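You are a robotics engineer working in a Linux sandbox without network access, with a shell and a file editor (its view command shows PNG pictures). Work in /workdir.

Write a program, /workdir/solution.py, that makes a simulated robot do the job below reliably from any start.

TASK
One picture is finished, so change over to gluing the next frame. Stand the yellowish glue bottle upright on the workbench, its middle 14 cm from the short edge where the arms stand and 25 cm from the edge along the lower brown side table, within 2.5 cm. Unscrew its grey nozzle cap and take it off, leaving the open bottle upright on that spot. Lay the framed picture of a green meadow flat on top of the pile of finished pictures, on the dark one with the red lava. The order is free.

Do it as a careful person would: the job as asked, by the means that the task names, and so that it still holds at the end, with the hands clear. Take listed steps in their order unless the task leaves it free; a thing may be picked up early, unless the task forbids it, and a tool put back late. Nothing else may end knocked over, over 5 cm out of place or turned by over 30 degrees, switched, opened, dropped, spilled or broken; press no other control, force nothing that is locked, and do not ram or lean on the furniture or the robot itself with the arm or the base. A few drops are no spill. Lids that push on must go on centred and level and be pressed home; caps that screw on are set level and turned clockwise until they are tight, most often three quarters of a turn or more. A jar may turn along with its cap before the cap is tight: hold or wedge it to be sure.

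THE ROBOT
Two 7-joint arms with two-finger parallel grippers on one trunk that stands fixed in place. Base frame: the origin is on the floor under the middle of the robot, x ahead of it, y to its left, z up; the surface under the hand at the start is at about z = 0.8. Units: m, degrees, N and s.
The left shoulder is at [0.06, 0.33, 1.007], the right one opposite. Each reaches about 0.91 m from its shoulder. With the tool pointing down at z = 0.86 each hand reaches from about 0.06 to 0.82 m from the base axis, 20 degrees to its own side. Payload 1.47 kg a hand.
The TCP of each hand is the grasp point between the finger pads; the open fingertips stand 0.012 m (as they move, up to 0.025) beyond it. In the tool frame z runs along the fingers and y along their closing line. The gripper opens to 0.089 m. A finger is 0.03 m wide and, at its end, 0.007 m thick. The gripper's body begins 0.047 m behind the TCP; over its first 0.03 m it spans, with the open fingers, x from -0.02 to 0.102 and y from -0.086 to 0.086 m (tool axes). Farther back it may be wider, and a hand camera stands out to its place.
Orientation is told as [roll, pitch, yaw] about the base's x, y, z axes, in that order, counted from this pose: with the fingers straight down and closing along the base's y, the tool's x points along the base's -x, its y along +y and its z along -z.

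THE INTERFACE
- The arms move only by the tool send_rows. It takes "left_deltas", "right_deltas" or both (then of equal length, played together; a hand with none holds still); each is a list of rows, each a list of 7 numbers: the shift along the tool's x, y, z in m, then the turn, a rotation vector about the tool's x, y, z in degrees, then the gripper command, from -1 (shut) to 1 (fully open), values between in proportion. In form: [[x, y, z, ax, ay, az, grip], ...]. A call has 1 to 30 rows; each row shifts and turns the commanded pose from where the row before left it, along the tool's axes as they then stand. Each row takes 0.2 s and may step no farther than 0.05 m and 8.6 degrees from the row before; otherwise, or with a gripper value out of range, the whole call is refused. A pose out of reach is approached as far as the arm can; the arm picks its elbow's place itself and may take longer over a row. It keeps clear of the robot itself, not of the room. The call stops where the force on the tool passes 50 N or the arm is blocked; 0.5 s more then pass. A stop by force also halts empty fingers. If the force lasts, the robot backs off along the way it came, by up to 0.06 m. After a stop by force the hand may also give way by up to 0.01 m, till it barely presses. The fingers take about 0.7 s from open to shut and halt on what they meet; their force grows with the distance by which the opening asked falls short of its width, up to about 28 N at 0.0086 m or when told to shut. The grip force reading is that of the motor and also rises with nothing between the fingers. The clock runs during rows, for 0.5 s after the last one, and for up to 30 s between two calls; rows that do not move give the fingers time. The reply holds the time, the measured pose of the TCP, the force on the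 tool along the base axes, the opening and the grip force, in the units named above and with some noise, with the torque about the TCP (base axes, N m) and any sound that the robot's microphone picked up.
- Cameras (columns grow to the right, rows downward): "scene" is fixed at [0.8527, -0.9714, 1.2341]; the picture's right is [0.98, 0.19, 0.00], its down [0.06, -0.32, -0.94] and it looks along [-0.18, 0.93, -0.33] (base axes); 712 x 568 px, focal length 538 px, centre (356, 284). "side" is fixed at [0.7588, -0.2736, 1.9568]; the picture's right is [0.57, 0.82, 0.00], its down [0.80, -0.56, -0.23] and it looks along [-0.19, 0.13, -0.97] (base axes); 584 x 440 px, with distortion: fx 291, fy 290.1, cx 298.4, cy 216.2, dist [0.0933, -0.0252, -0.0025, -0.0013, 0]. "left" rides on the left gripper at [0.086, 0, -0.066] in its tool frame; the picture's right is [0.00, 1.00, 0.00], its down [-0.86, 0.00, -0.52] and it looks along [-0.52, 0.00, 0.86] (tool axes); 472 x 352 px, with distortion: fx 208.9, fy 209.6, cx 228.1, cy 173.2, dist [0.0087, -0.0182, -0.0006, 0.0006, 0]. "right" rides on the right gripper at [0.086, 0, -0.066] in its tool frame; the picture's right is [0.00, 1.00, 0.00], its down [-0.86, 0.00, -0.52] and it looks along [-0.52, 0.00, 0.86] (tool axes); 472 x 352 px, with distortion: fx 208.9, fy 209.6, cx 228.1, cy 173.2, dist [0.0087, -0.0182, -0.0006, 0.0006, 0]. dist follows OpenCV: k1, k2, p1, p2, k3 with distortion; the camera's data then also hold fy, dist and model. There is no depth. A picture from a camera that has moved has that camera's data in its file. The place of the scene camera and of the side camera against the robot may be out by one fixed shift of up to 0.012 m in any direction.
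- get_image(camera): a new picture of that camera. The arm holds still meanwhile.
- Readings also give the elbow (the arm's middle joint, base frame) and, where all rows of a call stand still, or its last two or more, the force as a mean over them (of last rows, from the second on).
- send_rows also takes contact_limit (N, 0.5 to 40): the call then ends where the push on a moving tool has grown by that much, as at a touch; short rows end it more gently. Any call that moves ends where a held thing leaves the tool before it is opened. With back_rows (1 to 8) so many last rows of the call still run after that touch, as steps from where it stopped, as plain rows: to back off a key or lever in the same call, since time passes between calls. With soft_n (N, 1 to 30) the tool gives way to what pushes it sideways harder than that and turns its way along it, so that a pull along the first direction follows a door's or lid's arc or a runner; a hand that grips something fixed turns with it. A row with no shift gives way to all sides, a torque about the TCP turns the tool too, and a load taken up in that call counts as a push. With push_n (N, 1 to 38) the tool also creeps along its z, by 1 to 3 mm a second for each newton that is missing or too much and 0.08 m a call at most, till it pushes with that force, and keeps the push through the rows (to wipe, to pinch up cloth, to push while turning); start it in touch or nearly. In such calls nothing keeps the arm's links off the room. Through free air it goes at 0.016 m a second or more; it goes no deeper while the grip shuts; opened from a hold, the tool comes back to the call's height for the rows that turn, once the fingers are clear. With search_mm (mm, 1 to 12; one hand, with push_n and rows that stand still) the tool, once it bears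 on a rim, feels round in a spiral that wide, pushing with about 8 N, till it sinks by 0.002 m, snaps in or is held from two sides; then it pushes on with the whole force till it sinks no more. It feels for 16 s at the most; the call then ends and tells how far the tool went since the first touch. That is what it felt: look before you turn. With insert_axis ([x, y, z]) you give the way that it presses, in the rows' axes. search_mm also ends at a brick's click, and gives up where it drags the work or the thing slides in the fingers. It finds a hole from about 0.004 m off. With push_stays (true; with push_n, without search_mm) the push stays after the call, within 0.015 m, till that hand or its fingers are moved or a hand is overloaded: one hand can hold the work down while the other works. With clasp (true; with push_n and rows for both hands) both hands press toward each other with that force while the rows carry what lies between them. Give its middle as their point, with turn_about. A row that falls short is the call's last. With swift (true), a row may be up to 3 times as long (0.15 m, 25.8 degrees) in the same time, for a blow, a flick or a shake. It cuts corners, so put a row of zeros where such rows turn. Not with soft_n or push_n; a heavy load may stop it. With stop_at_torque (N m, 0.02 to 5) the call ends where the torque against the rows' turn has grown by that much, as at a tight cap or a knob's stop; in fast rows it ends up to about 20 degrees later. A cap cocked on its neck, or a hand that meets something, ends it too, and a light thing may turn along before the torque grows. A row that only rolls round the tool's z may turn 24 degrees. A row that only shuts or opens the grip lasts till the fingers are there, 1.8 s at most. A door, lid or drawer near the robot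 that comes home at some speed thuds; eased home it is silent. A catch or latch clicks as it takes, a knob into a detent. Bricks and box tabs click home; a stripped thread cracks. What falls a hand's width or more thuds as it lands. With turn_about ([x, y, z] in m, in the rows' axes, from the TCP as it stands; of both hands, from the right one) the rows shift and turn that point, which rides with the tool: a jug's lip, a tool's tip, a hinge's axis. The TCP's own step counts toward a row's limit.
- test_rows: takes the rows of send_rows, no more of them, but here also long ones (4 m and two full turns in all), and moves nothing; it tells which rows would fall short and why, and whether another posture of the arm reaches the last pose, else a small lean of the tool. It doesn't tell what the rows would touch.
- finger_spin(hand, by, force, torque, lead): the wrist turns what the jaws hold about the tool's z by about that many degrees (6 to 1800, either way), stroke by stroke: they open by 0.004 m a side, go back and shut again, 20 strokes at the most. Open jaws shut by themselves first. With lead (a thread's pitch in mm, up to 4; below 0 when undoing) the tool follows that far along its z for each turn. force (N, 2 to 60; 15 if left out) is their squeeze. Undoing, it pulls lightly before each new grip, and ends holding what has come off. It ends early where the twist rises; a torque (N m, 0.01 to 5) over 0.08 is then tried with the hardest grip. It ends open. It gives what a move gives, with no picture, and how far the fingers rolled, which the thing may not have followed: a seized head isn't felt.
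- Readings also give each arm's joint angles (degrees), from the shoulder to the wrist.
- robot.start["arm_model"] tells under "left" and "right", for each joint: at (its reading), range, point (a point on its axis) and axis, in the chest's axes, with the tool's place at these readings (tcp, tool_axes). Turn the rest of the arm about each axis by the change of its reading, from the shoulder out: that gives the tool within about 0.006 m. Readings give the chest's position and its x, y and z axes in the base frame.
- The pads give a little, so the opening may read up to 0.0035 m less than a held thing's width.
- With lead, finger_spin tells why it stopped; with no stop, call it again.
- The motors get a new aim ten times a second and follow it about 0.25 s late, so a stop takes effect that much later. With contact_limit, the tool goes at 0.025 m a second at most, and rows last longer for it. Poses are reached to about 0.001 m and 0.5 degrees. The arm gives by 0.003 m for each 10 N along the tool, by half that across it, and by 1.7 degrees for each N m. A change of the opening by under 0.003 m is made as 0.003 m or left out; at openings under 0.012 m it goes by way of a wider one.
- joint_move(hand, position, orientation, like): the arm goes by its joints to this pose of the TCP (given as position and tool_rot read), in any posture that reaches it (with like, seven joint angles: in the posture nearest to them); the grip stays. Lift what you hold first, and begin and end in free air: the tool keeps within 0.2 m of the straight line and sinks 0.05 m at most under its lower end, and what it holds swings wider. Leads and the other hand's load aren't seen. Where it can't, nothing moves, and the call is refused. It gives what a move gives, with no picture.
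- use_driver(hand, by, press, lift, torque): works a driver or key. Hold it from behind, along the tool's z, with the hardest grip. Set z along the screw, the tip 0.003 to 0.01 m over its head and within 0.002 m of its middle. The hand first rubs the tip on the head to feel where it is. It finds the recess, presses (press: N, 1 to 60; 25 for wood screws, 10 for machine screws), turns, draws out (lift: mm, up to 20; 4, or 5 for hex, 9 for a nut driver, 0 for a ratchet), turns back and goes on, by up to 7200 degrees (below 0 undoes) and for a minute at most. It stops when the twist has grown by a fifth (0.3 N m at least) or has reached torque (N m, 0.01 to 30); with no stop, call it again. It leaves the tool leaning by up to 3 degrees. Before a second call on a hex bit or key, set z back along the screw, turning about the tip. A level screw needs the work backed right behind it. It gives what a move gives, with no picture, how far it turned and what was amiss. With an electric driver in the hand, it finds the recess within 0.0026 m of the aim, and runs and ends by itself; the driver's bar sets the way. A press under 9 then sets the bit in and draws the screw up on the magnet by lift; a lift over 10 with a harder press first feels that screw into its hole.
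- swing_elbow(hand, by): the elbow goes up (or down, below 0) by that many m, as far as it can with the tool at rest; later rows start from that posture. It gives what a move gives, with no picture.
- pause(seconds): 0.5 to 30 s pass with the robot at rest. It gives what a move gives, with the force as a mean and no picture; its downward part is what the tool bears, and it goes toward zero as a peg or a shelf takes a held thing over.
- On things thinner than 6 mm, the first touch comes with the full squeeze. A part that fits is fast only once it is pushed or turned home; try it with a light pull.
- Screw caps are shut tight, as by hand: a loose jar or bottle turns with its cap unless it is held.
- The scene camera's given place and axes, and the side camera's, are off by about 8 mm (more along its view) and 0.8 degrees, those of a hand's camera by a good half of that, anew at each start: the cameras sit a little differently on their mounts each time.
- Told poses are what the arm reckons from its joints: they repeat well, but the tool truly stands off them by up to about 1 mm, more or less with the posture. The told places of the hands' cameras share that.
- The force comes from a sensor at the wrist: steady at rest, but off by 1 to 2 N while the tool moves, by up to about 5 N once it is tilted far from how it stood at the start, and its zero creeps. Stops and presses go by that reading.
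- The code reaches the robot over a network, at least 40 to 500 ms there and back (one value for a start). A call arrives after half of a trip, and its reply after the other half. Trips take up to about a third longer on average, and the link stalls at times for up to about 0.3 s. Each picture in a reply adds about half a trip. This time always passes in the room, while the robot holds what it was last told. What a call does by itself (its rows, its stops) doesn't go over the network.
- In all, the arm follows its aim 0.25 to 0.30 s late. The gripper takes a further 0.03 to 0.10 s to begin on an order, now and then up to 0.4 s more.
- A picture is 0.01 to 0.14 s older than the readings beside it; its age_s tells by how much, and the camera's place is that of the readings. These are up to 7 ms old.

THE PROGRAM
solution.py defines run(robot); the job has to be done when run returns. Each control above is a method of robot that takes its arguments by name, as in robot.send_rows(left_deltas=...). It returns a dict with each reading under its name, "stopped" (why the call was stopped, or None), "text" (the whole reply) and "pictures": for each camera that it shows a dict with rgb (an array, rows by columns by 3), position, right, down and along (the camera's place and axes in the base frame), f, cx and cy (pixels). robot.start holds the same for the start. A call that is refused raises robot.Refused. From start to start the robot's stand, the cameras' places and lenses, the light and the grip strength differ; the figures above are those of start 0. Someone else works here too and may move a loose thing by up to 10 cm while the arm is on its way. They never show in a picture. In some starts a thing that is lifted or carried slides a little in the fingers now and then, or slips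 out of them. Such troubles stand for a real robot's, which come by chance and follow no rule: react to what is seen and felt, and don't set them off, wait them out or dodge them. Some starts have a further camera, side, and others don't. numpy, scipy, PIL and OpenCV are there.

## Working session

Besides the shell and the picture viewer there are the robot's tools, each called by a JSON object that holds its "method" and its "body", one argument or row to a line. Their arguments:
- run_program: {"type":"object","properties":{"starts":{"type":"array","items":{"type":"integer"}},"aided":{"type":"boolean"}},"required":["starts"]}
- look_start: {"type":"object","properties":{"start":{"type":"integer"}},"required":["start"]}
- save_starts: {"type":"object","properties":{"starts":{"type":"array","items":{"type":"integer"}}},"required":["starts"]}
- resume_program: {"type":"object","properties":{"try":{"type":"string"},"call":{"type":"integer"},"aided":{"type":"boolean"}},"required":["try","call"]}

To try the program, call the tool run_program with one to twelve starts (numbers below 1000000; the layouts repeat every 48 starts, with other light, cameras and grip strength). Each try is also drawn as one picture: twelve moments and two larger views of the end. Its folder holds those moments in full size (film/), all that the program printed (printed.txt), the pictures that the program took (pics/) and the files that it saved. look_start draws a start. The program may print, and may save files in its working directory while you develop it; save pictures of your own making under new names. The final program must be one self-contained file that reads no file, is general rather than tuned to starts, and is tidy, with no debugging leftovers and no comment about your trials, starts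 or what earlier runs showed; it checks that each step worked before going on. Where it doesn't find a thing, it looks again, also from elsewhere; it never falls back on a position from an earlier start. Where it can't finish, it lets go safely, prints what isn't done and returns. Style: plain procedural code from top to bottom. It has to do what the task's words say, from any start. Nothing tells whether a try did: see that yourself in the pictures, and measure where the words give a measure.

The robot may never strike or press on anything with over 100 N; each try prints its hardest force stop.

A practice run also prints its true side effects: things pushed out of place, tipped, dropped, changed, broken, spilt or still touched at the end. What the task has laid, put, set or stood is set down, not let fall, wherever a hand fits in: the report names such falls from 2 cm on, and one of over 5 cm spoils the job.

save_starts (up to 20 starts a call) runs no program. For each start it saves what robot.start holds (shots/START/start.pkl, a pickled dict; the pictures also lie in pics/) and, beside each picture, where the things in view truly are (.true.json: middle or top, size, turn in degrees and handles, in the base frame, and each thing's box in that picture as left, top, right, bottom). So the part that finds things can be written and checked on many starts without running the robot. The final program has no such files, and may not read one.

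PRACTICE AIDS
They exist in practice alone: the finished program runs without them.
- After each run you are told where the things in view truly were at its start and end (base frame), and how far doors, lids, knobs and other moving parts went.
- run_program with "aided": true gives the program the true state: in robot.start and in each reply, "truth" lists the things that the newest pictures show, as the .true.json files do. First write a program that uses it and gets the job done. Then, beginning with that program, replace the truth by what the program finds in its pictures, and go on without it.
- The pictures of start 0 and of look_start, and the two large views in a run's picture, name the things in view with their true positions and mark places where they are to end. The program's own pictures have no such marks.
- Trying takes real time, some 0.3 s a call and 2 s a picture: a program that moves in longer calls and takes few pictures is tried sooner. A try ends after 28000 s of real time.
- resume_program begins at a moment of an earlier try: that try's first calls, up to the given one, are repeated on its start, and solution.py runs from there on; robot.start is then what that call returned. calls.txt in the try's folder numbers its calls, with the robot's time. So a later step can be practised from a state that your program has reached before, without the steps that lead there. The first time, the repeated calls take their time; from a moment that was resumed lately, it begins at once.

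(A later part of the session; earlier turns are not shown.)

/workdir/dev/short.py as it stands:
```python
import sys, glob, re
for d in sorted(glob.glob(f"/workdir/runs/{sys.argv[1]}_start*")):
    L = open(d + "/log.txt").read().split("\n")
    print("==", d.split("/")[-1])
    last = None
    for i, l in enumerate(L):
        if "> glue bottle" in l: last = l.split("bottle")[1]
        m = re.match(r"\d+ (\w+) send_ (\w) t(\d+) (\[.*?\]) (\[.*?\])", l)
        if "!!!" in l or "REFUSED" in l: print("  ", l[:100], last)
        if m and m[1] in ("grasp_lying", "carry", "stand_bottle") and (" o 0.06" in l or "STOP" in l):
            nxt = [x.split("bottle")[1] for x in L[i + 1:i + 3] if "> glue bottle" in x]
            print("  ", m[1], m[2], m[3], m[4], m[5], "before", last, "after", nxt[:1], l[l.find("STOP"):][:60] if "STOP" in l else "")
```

```bash
cd /workdir && cp dev/main.py solution.py && wc -l solution.py && cat solution.py
```

```text
938 solution.py
"""Change over to gluing the next frame.

The right hand takes the meadow picture by its near rail, lays it on the volcano picture and
pushes it home. The left hand stands the glue bottle on its spot and holds it there while the
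right hand unscrews the cap and sets it down. Everything is found with the two hand cameras.
"""
import cv2
import numpy as np
from scipy.ndimage import map_coordinates, maximum_filter
from scipy.optimize import least_squares, minimize
from scipy.spatial.transform import Rotation

# The job and the things (m).
BENCH = 0.8                  # height of the workbench
FROM_NEAR_EDGE = 0.14        # the bottle's spot on it
FROM_SIDE_EDGE = 0.25
EDGE_BAND = 0.005            # the pale band that juts out along the near edge
HALF_DEPTH = 0.1395          # a framed picture: half of its short side,
HALF_WIDTH = 0.178           # half of its long side,
THICK = 0.022                # its thickness
RAIL = 0.009                 # and the width of its black rail
RADIUS = 0.034               # the bottle: its radius,
HALF_HEIGHT = 0.066          # half of its height without the cap,
NOZZLE_TIP = 0.196           # its height with the cap
COLLAR = 0.0295              # and the width of the cap's collar

# The hands (m, degrees).
OPEN = 0.089
PALM = 0.047                 # how far the palm lies behind the TCP,
WRIST = 0.26                 # and the wrist
BITE = 0.008                 # how far the TCP goes in over a picture's edge
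SKEW = 4                     # heading of that grip, against the picture
OVERHANG = 0.08              # the picture is laid this far short, as room for the lower finger
HOLD_HEADING = -20           # how the left hand holds the standing bottle
HOLD_PITCH = 10
NOZZLE_UP = 20               # how far above level the nozzle is carried
CAP_HEADING = -110           # where the right hand's strokes on the cap begin
LEFT_SHOULDER = (0.06, 0.33)
RIGHT_SHOULDER = (0.06, -0.33)
LEFT_REACH = 0.635           # how far from its shoulder the left hand takes things from above

# Places to look from: hand, position of the TCP, heading and pitch of the fingers.
LEFT_REST = ("left", (0.55, 0.46, 1.24), -55, 36)
LEFT_NEAR = ("left", (0.40, 0.08, 1.20), 0, 65)
LEFT_FAR = ("left", (0.55, 0.22, 1.20), 0, 58)
LEFT_ACROSS = ("left", (0.60, 0.14, 1.20), -50, 40)
RIGHT_REST = ("right", (0.38, -0.50, 1.20), 50, 50)
RIGHT_NEAR = ("right", (0.33, -0.28, 1.20), 0, 80)
RIGHT_FAR = ("right", (0.62, -0.20, 1.20), 0, 50)
RIGHT_ACROSS = ("right", (0.60, -0.36, 1.20), 30, 48)

UP = np.array([0.0, 0.0, 1.0])
FINGERS_DOWN = np.diag([-1.0, 1.0, -1.0])

state = {}


# ------------------------------------------------------------------ geometry

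def unit(vector):
    return vector / np.linalg.norm(vector, axis=-1, keepdims=True)


def along(heading):
    """The level direction of a heading, or of each of several."""
    angle = np.radians(heading)
    return np.stack([np.cos(angle), np.sin(angle), 0 * angle], -1)


def heading_of(vector):
    return np.degrees(np.arctan2(vector[1], vector[0]))


def tilt_of(vector):
    """The angle of a unit vector from straight up."""
    return np.degrees(np.arccos(np.clip(vector[2], -1, 1)))


def wrap(angle, period=360):
    return (angle + period / 2) % period - period / 2


def turned(vector):
    """The matrix of a rotation vector in degrees."""
    return Rotation.from_rotvec(vector, degrees=True).as_matrix()


def twist_between(axes, other):
    return Rotation.from_matrix(axes.T @ other).as_rotvec(degrees=True)


def tool(heading, pitch):
    """Tool axes: the fingers point along the heading, pitched down, with the camera on top."""
    left = along(heading + 90)
    ahead = turned(pitch * left) @ along(heading)
    return np.stack([np.cross(ahead, left), -left, ahead], 1)


def edge_tool(heading, pitch):
    """The same, rolled so that one finger lies above the other."""
    return tool(heading, pitch) @ turned(-90 * UP)


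def grid(xs, ys, z):
    return np.stack(np.broadcast_arrays(xs[:, None], ys[None, :], z), -1)


# ------------------------------------------------------------------ moving

def act(control, **arguments):
    """Call a control of the robot, keep its readings and tell why it stopped, if it did."""
    state["reading"] = getattr(state["robot"], control)(**arguments)
    return state["reading"]["stopped"]


def read(hand, name):
    return np.array(state["reading"][f"{hand}_{name}"])


def pose(hand):
    rotation = Rotation.from_euler("xyz", read(hand, "tool_rot"), degrees=True)
    return read(hand, "position"), rotation.as_matrix() @ FINGERS_DOWN


def send(hand, rows, **limits):
    """Play rows of shifts and turns with the hand's present opening."""
    command = 2 * state["width"][hand] / OPEN - 1
    rows = [[*map(float, row), float(command)] for row in rows]
    for first in range(0, len(rows), 30):
        stopped = act("send_rows", **{f"{hand}_deltas": rows[first:first + 30]}, **limits)
        if stopped:
            return stopped
    return None


def grip(hand, width):
    """Open or shut the fingers and give the opening that they reach."""
    state["width"][hand] = min(width, OPEN)
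    send(hand, [np.zeros(6)])
    return float(read(hand, "opening"))


def holds(hand, *widths):
    """Whether the fingers squeeze a thing of one of these widths."""
    return read(hand, "grasp_force") > 8 and min(abs(read(hand, "opening") - widths)) < 0.005


def move(hand, position=None, axes=None, width=None, step=0.03, turn=6.0, grip_first=False,
         **limits):
    """Move the TCP in a straight line. Gives None, or the reason why it didn't get there."""
    start, start_axes = pose(hand)
    position = start if position is None else position
    axes = start_axes if axes is None else axes
    if width is not None:
        state["width"][hand] = width
    shift, twist = position - start, twist_between(start_axes, axes)
    count = int(max(np.linalg.norm(shift) / step, np.linalg.norm(twist) / turn)) + 1
    rows = [np.r_[shift @ start_axes @ turned(twist * i / count), twist] / count
            for i in range(count)]
    stopped = send(hand, [np.zeros(6)] + rows if grip_first else rows, **limits)
    end, end_axes = pose(hand)
    gap, angle = np.linalg.norm(end - position), np.linalg.norm(twist_between(end_axes, axes))
    return stopped or ("the arm fell short" if gap > 0.01 or angle > 4 else None)


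def shift_by(hand, shift, **options):
    return move(hand, pose(hand)[0] + shift, **options)


def roll(hand, degrees):
    """Roll the tool briskly about its z."""
    count = int(abs(degrees) / 24.001) + 1
    return send(hand, [[0, 0, 0, 0, 0, degrees / count]] * count)


def unwound(hand, heading):
    """About the last joint's angle for a heading of the hand."""
    return wrap(25 + (heading if hand == "left" else -heading))


def travel(hand, position, axes, like=None):
    """Go through free air by the joints, with the elbow up and the wrist unwound."""
    if like is None:
        like = [35, -10, -15, 105, -10, 60, unwound(hand, heading_of(axes[:, 1]) + 90)]
    orientation = Rotation.from_matrix(axes @ FINGERS_DOWN).as_euler("xyz", degrees=True)
    stopped = act("joint_move", hand=hand, position=[float(v) for v in position],
                  orientation=orientation.tolist(), like=[float(v) for v in like])
    if stopped:
        raise RuntimeError(f"the {hand} arm was stopped on its way: {stopped}")


def go_to(station):
    hand, position, heading, pitch = station
    if np.linalg.norm(pose(hand)[0] - position) > 0.01:
        travel(hand, position, tool(heading, pitch))
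    if state["width"][hand] < OPEN:
        grip(hand, OPEN)


def withdraw(hand):
    """Set down whatever the hand holds, let go of it and draw the hand back and up."""
    position, axes = pose(hand)
    if holds(hand, THICK, COLLAR, 2 * RADIUS):
        move(hand, np.r_[position[:2], BENCH + 0.02], step=0.002, contact_limit=2)
    if pose(hand)[0][2] < BENCH + 0.2:
        grip(hand, read(hand, "opening") + 0.022)
        shift_by(hand, -0.07 * axes[:, 2], step=0.015)
        if abs(axes[2, 1]) > 0.7:
            shift_by(hand, 0.1 * UP, axes=edge_tool(heading_of(axes[:, 2]) - 20, 12))
        else:
            move(hand, np.r_[pose(hand)[0][:2], BENCH + 0.27])


def rest_hands():
    for station in (RIGHT_REST, LEFT_REST):
        withdraw(station[0])
        go_to(station)


# ------------------------------------------------------------------ cameras

def make_view(hand, picture):
    return dict(picture, hand=hand, position=np.array(picture["position"], float),
                axes=np.stack([picture["right"], picture["down"], picture["along"]], 1),
                dist=np.array(picture.get("dist", np.zeros(5)), float),
                fy=picture.get("fy", picture["f"]))


def snapshot(hand):
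    return make_view(hand, state["robot"].get_image(camera=hand)["pictures"][hand])


def remounted(view, error):
    """The view, with its camera shifted and turned by the error of its mount."""
    return dict(view, position=view["position"] + view["axes"] @ error[:3],
                axes=view["axes"] @ turned(error[3:]))


def sample(view, layer, points):
    """What a layer of the view shows at points in the room; 0 outside the picture."""
    local = (points - view["position"]) @ view["axes"]
    x, y = np.moveaxis(local[..., :2] / np.maximum(local[..., 2:], 1e-3), -1, 0)
    r2 = x * x + y * y
    k1, k2, p1, p2, k3 = view["dist"]
    gain = np.where(r2 < 2.5, 1 + r2 * (k1 + r2 * (k2 + r2 * k3)), 1e3)
    column = view["cx"] + view["f"] * (x * gain + 2 * p1 * x * y + p2 * (r2 + 2 * x * x))
    row = view["cy"] + view["fy"] * (y * gain + 2 * p2 * x * y + p1 * (r2 + 2 * y * y))
    return map_coordinates(view[layer], [row, column], order=1)


def features(view):
    """Feature points of a view, as directions from its camera, and their descriptors."""
    grey = cv2.cvtColor(view["rgb"], cv2.COLOR_RGB2GRAY)
    sift = cv2.SIFT_create(contrastThreshold=0.015, enable_precise_upscale=True)
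    points, descriptors = sift.detectAndCompute(grey, None)
    lens = np.array([[view["f"], 0, view["cx"]], [0, view["fy"], view["cy"]], [0, 0, 1]])
    flat = cv2.undistortPoints(np.array([[p.pt] for p in points]), lens, view["dist"])[:, 0]
    return unit(np.c_[flat, np.ones(len(flat))]), descriptors


def ray_miss(a, b, rays_a, rays_b):
    """The angle by which pairs of rays from two views miss, and the height where they cross."""
    rays_a, rays_b = rays_a @ a["axes"].T, rays_b @ b["axes"].T
    normal = np.cross(rays_a, rays_b)
    square = (normal ** 2).sum(1) + 1e-12
    base = b["position"] - a["position"]
    far_a = (np.cross(base, rays_b) * normal).sum(1) / square
    far_b = (np.cross(base, rays_a) * normal).sum(1) / square
    miss = normal @ base / np.sqrt(square) / (np.hypot(far_a, far_b) + 1e-9)
    return miss, a["position"][2] + far_a * rays_a[:, 2]


def calibrate(views):
    """Find the errors of both hand cameras' mounts from features that the views share."""
    found = [features(view) for view in views]
    pairs = []
    for i, (rays_i, marks_i) in enumerate(found):
        for j, (rays_j, marks_j) in enumerate(found[:i]):
            matches = [best for best, second in cv2.BFMatcher().knnMatch(marks_i, marks_j, k=2)
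                       if best.distance < 0.75 * second.distance]
            a = rays_i[[match.queryIdx for match in matches]]
            b = rays_j[[match.trainIdx for match in matches]]
            miss, height = ray_miss(views[i], views[j], a, b)
            good = (abs(miss) < 0.04) & (abs(height - BENCH - 0.03) < 0.1)
            pairs.append((i, j, a[good], b[good]))

    def mounts(errors):
        return dict(zip(("left", "right"), errors.reshape(2, 6) * np.repeat([0.008, 0.9], 3)))

    def misses(errors):
        moved = [remounted(view, mounts(errors)[view["hand"]]) for view in views]
        return np.concatenate([ray_miss(moved[i], moved[j], a, b)[0] / 0.002
                               for i, j, a, b in pairs] + [errors])

    errors = least_squares(misses, np.zeros(12), loss="soft_l1").x
    state["mount"] = mounts(least_squares(misses, errors, loss="cauchy").x)


def tinted(view):
    """Add as layers what the gripper leaves free, its brightness and its red and blue tints."""
    rgb = cv2.GaussianBlur(view["rgb"].astype(np.float32), (0, 0), 0.6) + 4
    rows, columns = np.indices(rgb.shape[:2])
    down, right = (rows - view["cy"]) / view["fy"], (columns - view["cx"]) / view["f"]
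    free = (down < 0.13) | ((abs(right) < 0.28) & (down < 0.7))
    return dict(view, free=1.0 * free, light=rgb.max(2) * free,
                reddish=np.log(rgb[..., 0] / rgb[..., 1]), bluish=np.log(rgb[..., 2] / rgb[..., 1]))


def learn_bench_tint(views):
    """Each camera's tint of the bench under the hands serves as its white."""
    points = grid(np.arange(0.35, 0.6, 0.005), np.arange(-0.3, 0.35, 0.005), BENCH)
    state["white"] = {}
    for hand in ("left", "right"):
        own = [tinted(view) for view in views if view["hand"] == hand]
        light, red, blue = (np.array([sample(view, layer, points) for view in own])
                            for layer in ("light", "reddish", "bluish"))
        good = (light > 90) & (light < 254)
        state["white"][hand] = np.median(red[good]), np.median(blue[good])


def prepared(view):
    """The view with its mount corrected and with a layer for each colour that is looked for."""
    view = tinted(remounted(view, state["mount"][view["hand"]]))
    white = state["white"][view["hand"]]
    red, blue, lit = view["reddish"] - white[0], view["bluish"] - white[1], view["light"] > 60
    view["bench"] = 1.0 * (lit & (abs(red) < 0.07) & (abs(blue) < 0.1))
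    view["green"] = 1.0 * (lit & (red < -0.1) & (red > -0.9) & (blue < -0.25))
    view["lava"] = 1.0 * (lit & (red > 0.4) & (blue > -0.3))
    view["yellow"] = (np.clip((-blue - 0.04) / 0.12, 0, 1)
                      * (lit & (abs(red) < 0.08) & (blue > -0.5)))
    view["purple"] = np.clip((blue - 0.1) / 0.25, 0, 1) * (lit & (abs(red + 0.02) < 0.12))
    return view


def look(hand):
    return prepared(snapshot(hand))


def look_from(*stations):
    views = []
    for station in stations:
        go_to(station)
        views.append(look(station[0]))
    return views


def survey():
    """Look over the bench from several places and calibrate the cameras with these views."""
    views = [make_view(hand, picture) for hand, picture in state["robot"].start["pictures"].items()
             if hand in ("left", "right")]
    stations = (RIGHT_NEAR, RIGHT_REST, RIGHT_ACROSS, LEFT_REST, LEFT_FAR, LEFT_ACROSS, RIGHT_FAR)
    for station in stations:
        go_to(station)
        views.append(snapshot(station[0]))
    calibrate(views)
    learn_bench_tint(views)
    state["survey"] = [prepared(view) for view in views[-len(stations):]]


def search(what, find, views, *rounds):
    """Find a thing in the views; failing that, look again from each round of stations."""
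< truncated lines 364-609 >
...ht"))
    slides = np.arange(-0.03, 0.031, 0.005)
    middles = position + grid(slides, slides, 0.0)[..., [0, 2, 1]] @ axes.T
    leans = np.array([turned(angle * axes[:, 1]) @ UP for angle in range(-30, 31, 5)])
    return fit_bottle(views, middles[..., None, :], leans), views


# ------------------------------------------------------------------ the picture

def near_edge(picture, inward=0.0, up=0.0):
    """A point at the middle of a picture's near rail, measured from its upper outer edge."""
    top, axes = picture
    return top + axes @ [inward - HALF_DEPTH, 0, up]


def lift_meadow(meadow, volcano):
    """Slip the right hand's fingers over and under the near rail, shut them and lift."""
    axes = meadow[1]
    hold = near_edge(meadow, BITE, -THICK / 2)
    slanted = axes @ edge_tool(SKEW, 22)
    ready = hold - 0.055 * slanted[:, 2]
    if hold[2] < BENCH + 0.045:
        raise RuntimeError("the meadow picture lies too low to get a finger under it")
    if np.linalg.norm((ready - WRIST * slanted[:, 2])[:2] - RIGHT_SHOULDER) < 0.28:
        raise RuntimeError("the meadow picture lies too near to take it with the elbow up")
    go_to(LEFT_REST)
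    travel("right", ready + 0.15 * UP, slanted, like=[50, 55, -10, 75, -110, 40, 45])
    for position in (ready, hold):
        view = look("left")
        if has_moved(view, meadow, "green") or has_moved(view, volcano, "lava"):
            return False
        if move("right", position, slanted, width=0.05, contact_limit=4):
            return False
    move("right", hold + 0.012 * UP, axes @ edge_tool(SKEW, 16), width=0.036, step=0.004)
    move("right", hold + 0.025 * UP, axes @ edge_tool(SKEW, 9), width=0.0, step=0.003)
    height = max(hold[2] + 0.025, volcano[0][2] + THICK / 2 + 0.038)
    stopped = move("right", np.r_[hold[:2], height], edge_tool(heading_of(axes[:, 0]) + SKEW, 0),
                   step=0.005, turn=2)
    return not stopped and holds("right", THICK)


def lay_meadow(volcano):
    """Carry the held picture low over to the pile, lower it till it rests and let go."""
    goal = near_edge(volcano, BITE - OVERHANG, THICK / 2)
    level = edge_tool(heading_of(volcano[1][:, 0]) + SKEW, 0)
    stopped = move("right", np.r_[goal[:2], pose("right")[0][2]], level, step=0.015, turn=2)
    if stopped or not holds("right", THICK):
        return
    move("right", goal - 0.008 * UP, step=0.002, contact_limit=2)
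    if pose("right")[0][2] < goal[2] + 0.015:
        move("right", goal, width=0.036)
        shift_by("right", -0.03 * level[:, 2], step=0.01)


def push_meadow(meadow, volcano):
    """Push the overhanging picture home with both fingertips."""
    start, end = (tool(heading_of(picture[1][:, 0]), 45) for picture in (meadow, volcano))
    behind = near_edge(meadow, -0.045, -0.013)
    travel("right", behind + 0.12 * UP, start, like=[20, 35, -15, 100, 0, -15, 10])
    if move("right", behind + 0.04 * UP, width=OPEN) or move("right", behind, contact_limit=5):
        return
    move("right", near_edge(meadow, -0.02, -0.013), step=0.005)
    move("right", near_edge(volcano, -0.019, THICK - 0.013), end, step=0.005, contact_limit=15)


def offset_on_pile(meadow, volcano):
    """How far the meadow lies beyond and beside the volcano's middle; None if it isn't on it."""
    beyond, beside, above = (meadow[0] - volcano[0]) @ volcano[1]
    askew = wrap(heading_of(meadow[1][:, 0]) - heading_of(volcano[1][:, 0]), 180)
    flat = abs(above - THICK) < 0.01 and tilt_of(meadow[1][:, 2]) < 4 and abs(askew) < 12
    return (beyond, beside) if flat else None


def has_room(meadow, volcano):
    """Whether the meadow's near rail is far enough from the volcano to get a finger under it."""
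    beyond, beside, _ = (near_edge(meadow) - volcano[0]) @ volcano[1]
    return abs(beyond) > HALF_DEPTH + 0.04 or abs(beside) > HALF_WIDTH + 0.02


def stack_meadow():
    """Lay the meadow on the volcano, and look after each step at what is left to do."""
    views, volcano = state["survey"], None
    for _ in range(7):
        meadow = locate_picture("green", views)
        if volcano is None or np.linalg.norm(meadow[0] - volcano[0]) > 0.33:
            volcano = locate_picture("lava", views)
        offset, room = offset_on_pile(meadow, volcano), has_room(meadow, volcano)
        short = offset and offset[0] < -0.012
        if offset and not short and np.hypot(*offset) < 0.03:
            return
        if short and (abs(offset[1]) < 0.012 - 0.2 * offset[0] or not room):
            push_meadow(meadow, volcano)
        elif not room:
            views = look_from(RIGHT_ACROSS, LEFT_NEAR, LEFT_ACROSS, RIGHT_FAR)
            continue
        elif lift_meadow(meadow, volcano):
            lay_meadow(volcano)
        withdraw("right")
        views = look_from(RIGHT_FAR, LEFT_REST, LEFT_FAR, LEFT_ACROSS)
    raise RuntimeError("the meadow picture doesn't come to lie on the volcano picture")


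# ------------------------------------------------------------------ the bottle

def grasp_lying(hand, middle, axis):
    """Lift the lying bottle from above, after a close look, with the camera toward its cap.

    Squeezed with its nozzle down it gives glue, so the nozzle is raised as the fingers shut.
    """
    axes = tool(heading_of(axis), 90 + HOLD_PITCH)
    travel(hand, middle + 0.19 * UP, tool(heading_of(axis), 90))
    views = [look(hand)]
    move(hand, middle + axes @ [0.02, 0, -0.1], axes, width=OPEN)
    views.append(look(hand))
    found = find_bottle(views)
    if not found or np.linalg.norm(found[0] - middle) > 0.03 or not shows_bottle(views[1], *found):
        return False
    middle, axis = found
    rise = 90 - tilt_of(axis)
    if rise > 45:
        return False
    axes = tool(heading_of(axis), 90 + HOLD_PITCH - (rise if abs(rise) > 6 else 0))
    hold = middle + 0.005 * axis
    hold[2] = BENCH + RADIUS + 0.004 if hold[2] < BENCH + RADIUS + 0.008 else hold[2]
    if move(hand, hold - 0.06 * axes[:, 2], axes) or move(hand, hold, step=0.01, contact_limit=5):
        return False
    raised = tool(heading_of(axis), 90 + HOLD_PITCH - max(rise, NOZZLE_UP))
    move(hand, hold + 0.06 * UP, raised, width=0.0, step=0.02, turn=8, grip_first=True)
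    return holds(hand, 2 * RADIUS)


def grasp_standing(middle):
    """Close the left hand round the middle of the standing bottle."""
    axes = tool(HOLD_HEADING, HOLD_PITCH)
    hold = np.r_[middle[:2], BENCH + HALF_HEIGHT] - 0.006 * along(HOLD_HEADING)
    if np.linalg.norm(pose("left")[0] - hold) > 0.04:
        behind = hold - 0.09 * axes[:, 2]
        travel("left", behind + 0.2 * UP, axes, like=[83, 30, -20, 119, -123, 52, 159])
        move("left", behind + 0.02 * UP)
    if move("left", hold, axes, step=0.01, contact_limit=5):
        return False
    grip("left", 0)
    return holds("left", 2 * RADIUS)


def carry(hand, spot):
    """Carry the held bottle low to over the spot, and turn the hand to its holding heading."""
    position, axes = pose(hand)
    end = spot + 0.1 * UP
    start = np.r_[position[:2], max(position[2], end[2])]
    swing = wrap(HOLD_HEADING - heading_of(axes[:, 1]) - 90)
    wrist = read(hand, "joint angles")[6] * (1 if hand == "left" else -1)
    swing = min(swing + np.array([-360, 0, 360]), key=lambda angle: abs(wrist + angle))
    for part in (0, 1) if abs(swing) < 120 else (0, 0.5, 1):
        if move(hand, start + part * (end - start), turned(part * swing * UP) @ axes):
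            return False
    return holds(hand, 2 * RADIUS)


def set_upright(spot):
    """Turn the held bottle upright, see how it sits in the hand, and stand it on the spot."""
    for pitch in (55, HOLD_PITCH) if pose("left")[1][2, 2] < -0.5 else ():
        if move("left", spot + 0.09 * UP, tool(HOLD_HEADING, pitch), turn=4):
            return False
    position, axes = pose("left")
    middle, axis = sight_held_bottle()[0] or (position, UP)
    if not holds("left", 2 * RADIUS):
        return False
    hinge = along(HOLD_HEADING + 90)
    lean = np.cross(axis, UP) @ hinge
    righted = turned(np.clip(np.degrees(lean) if abs(lean) > 0.08 else 0, -7, 35) * hinge)
    x, y, _ = spot + righted @ (position - middle)
    if move("left", np.array([x, y, position[2]]), righted @ axes, step=0.01):
        return False
    if not move("left", np.array([x, y, BENCH + 0.048]), step=0.002, contact_limit=3):
        return False
    grip("left", OPEN)
    return True


def stand_bottle(spot):
    """Stand the bottle on the spot and keep hold of it. Gives its middle and views from above."""
    for _ in range(7):
        rest_hands()
        middle, axis = search("the glue bottle", find_bottle, (),
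                              (RIGHT_NEAR, RIGHT_REST, LEFT_NEAR),
                              (LEFT_REST, LEFT_FAR, RIGHT_ACROSS))
        go_to(RIGHT_REST)
        if tilt_of(axis) < 45:
            held = grasp_standing(middle)
        elif np.linalg.norm(middle[:2] - LEFT_SHOULDER) < LEFT_REACH:
            held = grasp_lying("left", middle, axis)
        else:
            go_to(LEFT_REST)
            nearer = spot + [-0.02, 0.04, 0]
            if grasp_lying("right", middle, axis) and carry("right", nearer):
                move("right", nearer + 0.06 * UP, tool(HOLD_HEADING, 85 + HOLD_PITCH))
            continue
        if held and carry("left", spot) and set_upright(spot) and grasp_standing(spot):
            found, views = sight_held_bottle()
            if found and tilt_of(found[1]) < 10 and np.linalg.norm((found[0] - spot)[:2]) < 0.012:
                return found[0] + 0.09 * (found[1] - UP), views
    raise RuntimeError("the bottle doesn't come to stand on its spot")


# ------------------------------------------------------------------ the cap

def free_place(views, middle):
    """A bare place on the bench beside the bottle, away from the hand that holds it."""
    disc = np.vstack([radius * along(np.arange(0, 360, 15.0)) for radius in (0.01, 0.03, 0.05)])
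    places = np.r_[middle[:2], BENCH] + 0.13 * along(HOLD_HEADING + np.array([15.0, -10, 40, -35]))
    bare = [np.max([sample(view, "bench", place + disc) for view in views], 0).mean()
            for place in places]
    return places[np.argmax(np.minimum(bare, 0.95))]


def unwind_right(heading):
    roll("right", unwound("right", heading) - read("right", "joint angles")[6])


def seat_on_cap(middle):
    """Unwind the open right hand and lower it round the cap, till its palm touches the nozzle."""
    touch = np.r_[middle[:2], BENCH + NOZZLE_TIP - PALM]
    unwind_right(CAP_HEADING)
    move("right", np.r_[middle[:2], min(pose("right")[0][2], touch[2] + 0.04)],
         tool(CAP_HEADING, 90), width=0.055)
    touched = move("right", touch - 0.008 * UP, step=0.003, contact_limit=2)
    if not touched or pose("right")[0][2] > touch[2] + 0.02:
        raise RuntimeError("the cap isn't where it was seen")
    shift_by("right", 0.002 * UP)


def loosen_cap(middle):
    """Break the cap loose with brisk strokes; where the fingers slip, bear down on it as well."""
    for press in (0, 0.010, 0.013, 0.015, 0.015, 0.015, 0.015, 0.015):
        seat_on_cap(middle)
        send("right", [[0, 0, press / 3, 0, 0, 0]] * 3)
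        grip("right", 0)
        if not holds("right", COLLAR):
            raise RuntimeError("the fingers don't meet the cap's collar")
        before = read("right", "moment")[2]
        stopped = send("right", [[0, 0, -0.0002, 0, 0, -24]] * 6 + [[0, 0, 0, 0, 0, -3]] * 4)
        loose = not stopped and abs(read("right", "moment")[2] - before) < 0.15
        grip("right", 0.055)
        send("right", [[0, 0, -press - 0.003, 0, 0, 0]])
        if loose:
            return
    raise RuntimeError("the cap doesn't come loose")


def take_cap_off(middle):
    """Spin the loosened cap off its thread and lift it clear of the neck."""
    for _ in range(5):
        seat_on_cap(middle)
        stopped = act("finger_spin", hand="right", by=-600, force=22, lead=-3, torque=1.0)
        if stopped and "come off" in stopped:
            grip("right", 0)
            resisted = shift_by("right", 0.03 * UP, step=0.005, contact_limit=5)
            if not (resisted and holds("right", COLLAR)):
                return
        grip("right", 0.055)
        shift_by("right", 0.003 * UP)
    raise RuntimeError("the cap doesn't come off its thread")


def put_cap_down(place):
    """Stand the held cap on the bench. Tells whether it stayed in the fingers till there."""
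    if holds("right", COLLAR):
        move("right", np.r_[place[:2], pose("right")[0][2]])
    if holds("right", COLLAR):
        unwind_right(HOLD_HEADING)
    if holds("right", COLLAR):
        move("right", place + 0.05 * UP, tool(HOLD_HEADING, 90))
    held = holds("right", COLLAR)
    withdraw("right")
    return held


def check_open_bottle(spot):
    """Make sure by two views that the bottle stands on the spot without its cap."""
    views = look_from(RIGHT_NEAR, RIGHT_REST)
    offsets = np.arange(-0.06, 0.061, 0.002)
    middles = spot + grid(offsets, offsets, HALF_HEIGHT).reshape(-1, 3)
    glue, cap = bottle_match(views, middles, np.broadcast_to(UP, middles.shape))
    best = np.argmax(glue)
    if glue[best] < 0.3 or np.linalg.norm((middles[best] - spot)[:2]) > 0.025:
        raise RuntimeError("the bottle isn't seen standing on its spot")
    if cap[best] > 0.25:
        raise RuntimeError("the cap is still on the bottle")


def open_bottle():
    """Stand the bottle on its spot, take its cap off and leave it there."""
    spot = search("the bench's corner", find_spot, state["survey"][:1],
                  (RIGHT_NEAR,), (RIGHT_REST, LEFT_NEAR))
    middle, views = stand_bottle(spot)
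    loosen_cap(middle)
    for _ in range(3):
        take_cap_off(middle)
        if put_cap_down(free_place(views, middle)):
            break
        if not sight_held_bottle()[0]:
            print("The cap is off, but it slipped out of the fingers and lies where it fell.")
            break
    grip("left", OPEN)
    rest_hands()
    check_open_bottle(spot)


# ------------------------------------------------------------------ the job

def attempt(what, step):
    """Do a step of the job, or print why it isn't done."""
    try:
        step()
    except (RuntimeError, state["robot"].Refused) as trouble:
        print(f"Not done: {what} ({trouble})")
        return False
    return True


def run(robot):
    state.update(robot=robot, reading=robot.start, width={"left": OPEN, "right": OPEN})
    if not attempt("looking over the bench, and so the whole job", survey):
        return
    done = []
    for what, step in (("laying the meadow picture on the pile", stack_meadow),
                       ("standing the bottle on its spot and opening it", open_bottle)):
        done.append(attempt(what, step))
        done.append(attempt("drawing the hands clear", rest_hands))
    if all(done):
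        print("Done: the meadow picture lies on the pile and the open bottle stands on its spot.")
```

```bash
cd /workdir && python3 dev/short.py 044 2>&1 | head -120; ls; ls dev
```

```text
== 044_start26
   grasp_lying l 57 [0.4281, 0.1504, 0.8986] [0.2, 10.1, -115.5] before  ([0.425, 0.146, 0.834], -26.0, 90) after [' ([0.427, 0.148, 0.892], -96.0, 70)'] 
   !!! dropped  ([0.398, -0.12, 0.834], -176.0, 90)
   grasp_lying l 103 [0.3967, -0.1215, 0.8981] [-0.3, 10.2, 93.8] before  ([0.398, -0.12, 0.834], -176.0, 90) after [' ([0.397, -0.121, 0.894], 115.0, 70)'] 
   carry l 104 [0.3969, -0.1218, 0.9001] [-0.3, 10.1, 93.8] before  ([0.397, -0.121, 0.894], 115.0, 70) after [' ([0.397, -0.121, 0.896], 115.0, 70)'] 
   carry l 108 [0.4005, -0.1712, 0.9001] [-0.2, 10.2, 160.2] before  ([0.397, -0.121, 0.896], 115.0, 70) after [' ([0.4, -0.171, 0.896], -178.0, 70)'] 
== 044_start27
   grasp_lying l 50 [0.427, 0.1501, 0.8987] [-0.2, 10.1, -115.9] before  ([0.425, 0.146, 0.834], -26.0, 90) after [' ([0.427, 0.149, 0.893], -96.0, 70)'] 
   !!! dropped  ([0.399, 0.05, 0.834], 2.0, 90)
   grasp_lying l 90 [0.3985, 0.0515, 0.8988] [0.1, 10.2, -87.5] before  ([0.399, 0.05, 0.834], 2.0, 90) after [' ([0.399, 0.052, 0.892], -68.0, 69)'] 
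   carry l 91 [0.3986, 0.0506, 0.8992] [0.1, 10.1, -87.4] before  ([0.399, 0.052, 0.892], -68.0, 69) after [' ([0.399, 0.051, 0.892], -68.0, 69)'] 
   carry l 95 [0.3963, -0.1674, 0.9002] [0.1, 10.1, 159.7] before  ([0.399, 0.051, 0.892], -68.0, 69) after [' ([0.394, -0.167, 0.889], -174.0, 75)'] 
== 044_start29
   grasp_lying l 49 [0.4269, 0.1518, 0.8975] [0.0, 9.8, -115.6] before  ([0.425, 0.146, 0.834], -26.0, 90) after [' ([0.426, 0.149, 0.892], -95.0, 70)'] 
   !!! dropped  ([0.398, -0.121, 0.834], -179.0, 90)
   grasp_lying l 89 [0.398, -0.1213, 0.8977] [-0.1, 10.0, 90.7] before  ([0.398, -0.121, 0.834], -179.0, 90) after [' ([0.399, -0.122, 0.893], 113.0, 70)'] 
   carry l 90 [0.3991, -0.1212, 0.9009] [-0.2, 10.0, 90.7] before  ([0.399, -0.122, 0.893], 113.0, 70) after [' ([0.4, -0.122, 0.896], 113.0, 70)'] 
   carry l 93 [0.3997, -0.1698, 0.8993] [0.0, 9.9, 160.1] before  ([0.4, -0.122, 0.896], 113.0, 70) after [' ([0.401, -0.17, 0.895], -178.0, 70)'] 
== 044_start30
   grasp_lying l 55 [0.4261, 0.1513, 0.8983] [0.0, 9.9, -114.6] before  ([0.425, 0.146, 0.834], -26.0, 90) after [' ([0.425, 0.149, 0.893], -92.0, 70)'] 
   !!! dropped  ([0.446, 0.135, 0.84], 148.0, 100)
   grasp_lying l 107 [0.4434, 0.135, 0.8963] [-0.1, 10.0, 5.9] before  ([0.446, 0.135, 0.84], 148.0, 100) after [' ([0.447, 0.135, 0.897], 46.0, 80)'] 
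   carry l 108 [0.4435, 0.135, 0.901] [-0.2, 9.8, 6.0] before  ([0.447, 0.135, 0.897], 46.0, 80) after [' ([0.447, 0.135, 0.901], 46.0, 80)'] 
   carry l 111 [0.4225, -0.0175, 0.9001] [0.1, 10.2, 83.1] before  ([0.447, 0.135, 0.901], 46.0, 80) after [' ([0.423, -0.014, 0.901], 122.0, 79)'] 
   carry l 115 [0.3995, -0.1692, 0.9006] [-0.2, 10.2, 159.9] before  ([0.423, -0.014, 0.901], 122.0, 79) after [' ([0.396, -0.168, 0.901], -161.0, 79)'] 
== 044_start31
   grasp_lying l 54 [0.428, 0.1479, 0.8984] [-0.1, 10.3, -116.3] before  ([0.425, 0.146, 0.834], -26.0, 90) after [' ([0.428, 0.148, 0.893], -95.0, 70)'] 
   !!! dropped  ([0.474, -0.26, 0.834], -154.0, 90)
   grasp_lying r 103 [0.477, -0.2661, 0.8989] [0.0, 10.1, 116.0] before  ([0.474, -0.26, 0.834], -154.0, 90) after [' ([0.475, -0.262, 0.888], -156.0, 71)'] 
   carry r 104 [0.4775, -0.2657, 0.8995] [0.1, 10.2, 116.1] before  ([0.475, -0.262, 0.888], -156.0, 71) after [] 
   carry r 106 [0.3782, -0.1294, 0.9015] [-0.3, 9.9, 159.8] before  ([0.475, -0.262, 0.888], -156.0, 71) after [' ([0.374, -0.128, 0.89], -112.0, 71)'] 
   stand_bottle r 108 [0.3798, -0.1296, 0.8595] [-0.1, -4.7, 160.0] before  ([0.374, -0.128, 0.89], -112.0, 71) after [' ([0.373, -0.127, 0.85], -110.0, 85)'] 
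   grasp_lying l 144 [0.3765, -0.1306, 0.898] [-0.1, 9.8, 160.2] before  ([0.37, -0.126, 0.834], -110.0, 90) after [' ([0.37, -0.128, 0.891], -112.0, 70)'] 
   carry l 145 [0.3768, -0.1309, 0.9005] [0.0, 9.8, 160.1] before  ([0.37, -0.128, 0.891], -112.0, 70) after [' ([0.371, -0.128, 0.894], -112.0, 70)'] 
   carry l 147 [0.3992, -0.1694, 0.9004] [0.0, 9.8, 160.1] before  ([0.371, -0.128, 0.894], -112.0, 70) after [' ([0.393, -0.167, 0.894], -112.0, 70)'] 
== 044_start32
   grasp_lying l 53 [0.4252, 0.1544, 0.8986] [0.1, 9.7, -115.1] before  ([0.425, 0.146, 0.834], -26.0, 90) after [' ([0.424, 0.15, 0.892], -94.0, 71)'] 
   !!! dropped  ([0.438, -0.201, 0.834], 12.0, 90)
   grasp_lying r 98 [0.4375, -0.1936, 0.8985] [0.1, 10.3, -78.3] before  ([0.438, -0.201, 0.834], 12.0, 90) after [' ([0.439, -0.199, 0.892], -58.0, 69)'] 
   carry r 99 [0.4378, -0.1934, 0.8999] [0.1, 10.2, -78.3] before  ([0.439, -0.199, 0.892], -58.0, 69) after [' ([0.439, -0.199, 0.894], -58.0, 70)'] 
   carry r 102 [0.4075, -0.1618, 0.8998] [-0.1, 10.0, -139.1] before  ([0.439, -0.199, 0.894], -58.0, 70) after [' ([0.404, -0.165, 0.893], -118.0, 70)'] 
   carry r 105 [0.3784, -0.1286, 0.9004] [0.2, 10.6, 159.8] before  ([0.404, -0.165, 0.893], -118.0, 70) after [' ([0.374, -0.127, 0.894], 179.0, 69)'] 
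   stand_bottle r 106 [0.379, -0.1296, 0.8598] [-0.4, -5.1, 159.9] before  ([0.374, -0.127, 0.894], 179.0, 69) after [' ([0.373, -0.128, 0.855], -144.0, 85)'] 
   grasp_lying l 140 [0.3734, -0.1247, 0.8974] [0.4, 10.2, 160.6] before  ([0.368, -0.125, 0.834], -110.0, 90) after [' ([0.37, -0.123, 0.891], -179.0, 70)'] 
   carry l 141 [0.3734, -0.1249, 0.9008] [0.3, 10.3, 160.4] before  ([0.37, -0.123, 0.891], -179.0, 70) after [' ([0.37, -0.123, 0.894], -179.0, 70)'] 
   carry l 142 [0.3987, -0.17, 0.8998] [0.3, 10.2, 160.0] before  ([0.37, -0.123, 0.894], -179.0, 70) after [' ([0.395, -0.168, 0.893], -179.0, 70)'] 
== 044_start34
   grasp_lying l 54 [0.4272, 0.1535, 0.8975] [0.1, 9.9, -116.0] before  ([0.425, 0.146, 0.834], -26.0, 90) after [' ([0.426, 0.15, 0.891], -95.0, 70)'] 
   !!! dropped  ([0.462, -0.185, 0.834], 39.0, 90)
   grasp_lying r 101 [0.4581, -0.1795, 0.8978] [-0.1, 10.3, -50.5] before  ([0.462, -0.185, 0.834], 39.0, 90) after [' ([0.461, -0.184, 0.892], -31.0, 70)'] 
   carry r 102 [0.4579, -0.1793, 0.901] [0.0, 10.1, -50.5] before  ([0.461, -0.184, 0.892], -31.0, 70) after [' ([0.461, -0.184, 0.895], -31.0, 70)'] 
   carry r 105 [0.4198, -0.1545, 0.8997] [-0.2, 10.2, -125.1] before  ([0.461, -0.184, 0.895], -31.0, 70) after [' ([0.417, -0.159, 0.894], -105.0, 70)'] 
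   carry r 108 [0.38, -0.1279, 0.8999] [-0.2, 10.3, 159.8] before  ([0.417, -0.159, 0.894], -105.0, 70) after [' ([0.376, -0.126, 0.894], 180.0, 70)'] 
   stand_bottle r 110 [0.381, -0.1292, 0.86] [-0.2, -4.9, 160.0] before  ([0.376, -0.126, 0.894], 180.0, 70) after [' ([0.375, -0.127, 0.856], -145.0, 85)'] 
   grasp_lying l 144 [0.3765, -0.1286, 0.8984] [0.4, 10.1, 160.7] before  ([0.37, -0.126, 0.834], -110.0, 90) after [' ([0.353, -0.123, 0.834], -109.0, 90)'] STOP stopped in row 5 (left hand): the held thing left the t
   grasp_lying l 177 [0.3602, -0.1253, 0.8976] [-0.2, 9.8, 161.9] before  ([0.353, -0.123, 0.834], -109.0, 90) after [' ([0.355, -0.124, 0.889], -177.0, 69)'] 
   carry l 178 [0.36, -0.1255, 0.9006] [-0.2, 9.7, 161.9] before  ([0.355, -0.124, 0.889], -177.0, 69) after [' ([0.355, -0.124, 0.892], -177.0, 69)'] 
   carry l 179 [0.4001, -0.1689, 0.8996] [-0.3, 10.0, 159.8] before  ([0.355, -0.124, 0.892], -177.0, 69) after [' ([0.395, -0.167, 0.891], -179.0, 69)'] 
== 044_start35
   grasp_lying l 59 [0.4271, 0.1469, 0.8993] [0.2, 10.1, -116.0] before  ([0.425, 0.146, 0.834], -26.0, 90) after [' ([0.427, 0.147, 0.894], -97.0, 70)'] 
   carry l 60 [0.4271, 0.1473, 0.8988] [0.2, 10.0, -116.1] before  ([0.427, 0.147, 0.894], -97.0, 70) after [] 
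   carry l 64 [0.3996, -0.1701, 0.9009] [0.2, 10.0, 160.2] before  ([0.427, 0.147, 0.894], -97.0, 70) after [' ([0.398, -0.169, 0.889], -178.0, 72)'] 
   !!! dropped  ([0.446, -0.187, 0.834], -111.0, 90)
   grasp_lying r 113 [0.4514, -0.1906, 0.8985] [-0.1, 10.4, 159.5] before  ([0.446, -0.187, 0.834], -111.0, 90) after [' ([0.447, -0.189, 0.892], -180.0, 69)'] 
   carry r 114 [0.4519, -0.1903, 0.9001] [-0.2, 10.4, 159.5] before  ([0.447, -0.189, 0.892], -180.0, 69) after [' ([0.448, -0.189, 0.894], -179.0, 69)'] 
   carry r 116 [0.3797, -0.1297, 0.8997] [0.3, 10.2, 159.9] before  ([0.448, -0.189, 0.894], -179.0, 69) after [' ([0.375, -0.128, 0.889], 179.0, 68)'] 
   stand_bottle r 118 [0.3827, -0.1284, 0.8679] [-0.3, -4.2, 159.9] before  ([0.375, -0.128, 0.889], 179.0, 68) after [' ([0.361, -0.119, 0.834], -111.0, 90)'] 
   grasp_lying l 157 [0.3671, -0.1225, 0.8987] [0.0, 9.9, 159.4] before  ([0.361, -0.119, 0.834], -111.0, 90) after [' ([0.363, -0.121, 0.893], 180.0, 70)'] 
   carry l 158 [0.367, -0.123, 0.9002] [0.0, 9.9, 159.4] before  ([0.363, -0.121, 0.893], 180.0, 70) after [' ([0.363, -0.121, 0.894], 180.0, 70)'] 
   carry l 159 [0.3999, -0.1702, 0.8999] [-0.1, 9.8, 159.8] before  ([0.363, -0.121, 0.894], 180.0, 70) after [' ([0.396, -0.169, 0.894], -179.0, 70)'] 
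== 044_start36
   grasp_lying l 46 [0.4266, 0.1522, 0.8972] [0.3, 9.7, -116.0] before  ([0.425, 0.146, 0.834], -26.0, 90) after [' ([0.425, 0.149, 0.891], -96.0, 70)'] 
   carry l 47 [0.4268, 0.1518, 0.9003] [0.4, 9.7, -116.0] before  ([0.425, 0.149, 0.891], -96.0, 70) after [' ([0.425, 0.149, 0.894], -96.0, 70)'] 
   carry l 51 [0.4008, -0.1697, 0.8992] [0.3, 9.5, 160.4] before  ([0.425, 0.149, 0.894], -96.0, 70) after [' ([0.397, -0.169, 0.893], -179.0, 71)'] 
   !!! dropped  ([0.401, -0.17, 0.866], 168.0, 0)
   carry l 89 [0.3951, -0.1727, 0.8998] [0.0, 79.8, 160.1] before  ([0.4, -0.175, 0.866], 166.0, 0) after [' ([0.4, -0.175, 0.9], 166.0, 0)'] 
   carry l 90 [0.3996, -0.1697, 0.9006] [0.1, 79.9, 160.1] before  ([0.4, -0.175, 0.9], 166.0, 0) after [' ([0.405, -0.172, 0.901], 166.0, 0)'] 
dev
pics
runs
shots
solution.py
start0
a.txt
aided0.py
b.txt
cache_024_start100.pkl
cache_024_start1013.pkl
cache_024_start1190.pkl
cache_024_start1277.pkl
cache_024_start203.pkl
cache_024_start311.pkl
cache_024_start457.pkl
cache_024_start566.pkl
cache_024_start672.pkl
cache_024_start789.pkl
cache_024_start845.pkl
cache_024_start937.pkl
cache_033_start1440.pkl
cache_033_start1539.pkl
cache_033_start1638.pkl
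cache_033_start1737.pkl
cache_033_start1836.pkl
cache_033_start1935.pkl
cache_033_start2034.pkl
cache_033_start2113.pkl
cache_033_start2212.pkl
cache_033_start2311.pkl
cache_033_start2402.pkl
cache_033_start2501.pkl
cache_036_start107890.pkl
cache_036_start218901.pkl
cache_036_start30001.pkl
cache_036_start329012.pkl
cache_036_start41234.pkl
cache_036_start440123.pkl
cache_036_start52347.pkl
cache_036_start551235.pkl
cache_036_start63456.pkl
cache_036_start74561.pkl
cache_036_start85678.pkl
cache_036_start96789.pkl
cal.pkl
cal.py
cams.py
col.py
common.py
data.py
edge.py
elb.py
ends.png
ends.py
final_v1.py
final_v2.py
g.png
g.py
inject.py
k2.py
k3.py
k4.py
k5.py
kin.py
lib0.py
m.png
m1.png
m2.png
m3.png
main.py
main_v1.py
main_v2.py
main_v3.py
mk.sh
mont.py
o.png
o1.py
o2.py
o3.py
o4.py
off.py
reach.py
see.py
short.py
spin.py
sum.py
survey.py
t1.py
t2.py
tab.py
tb.py
tp.py
wrap.py
```

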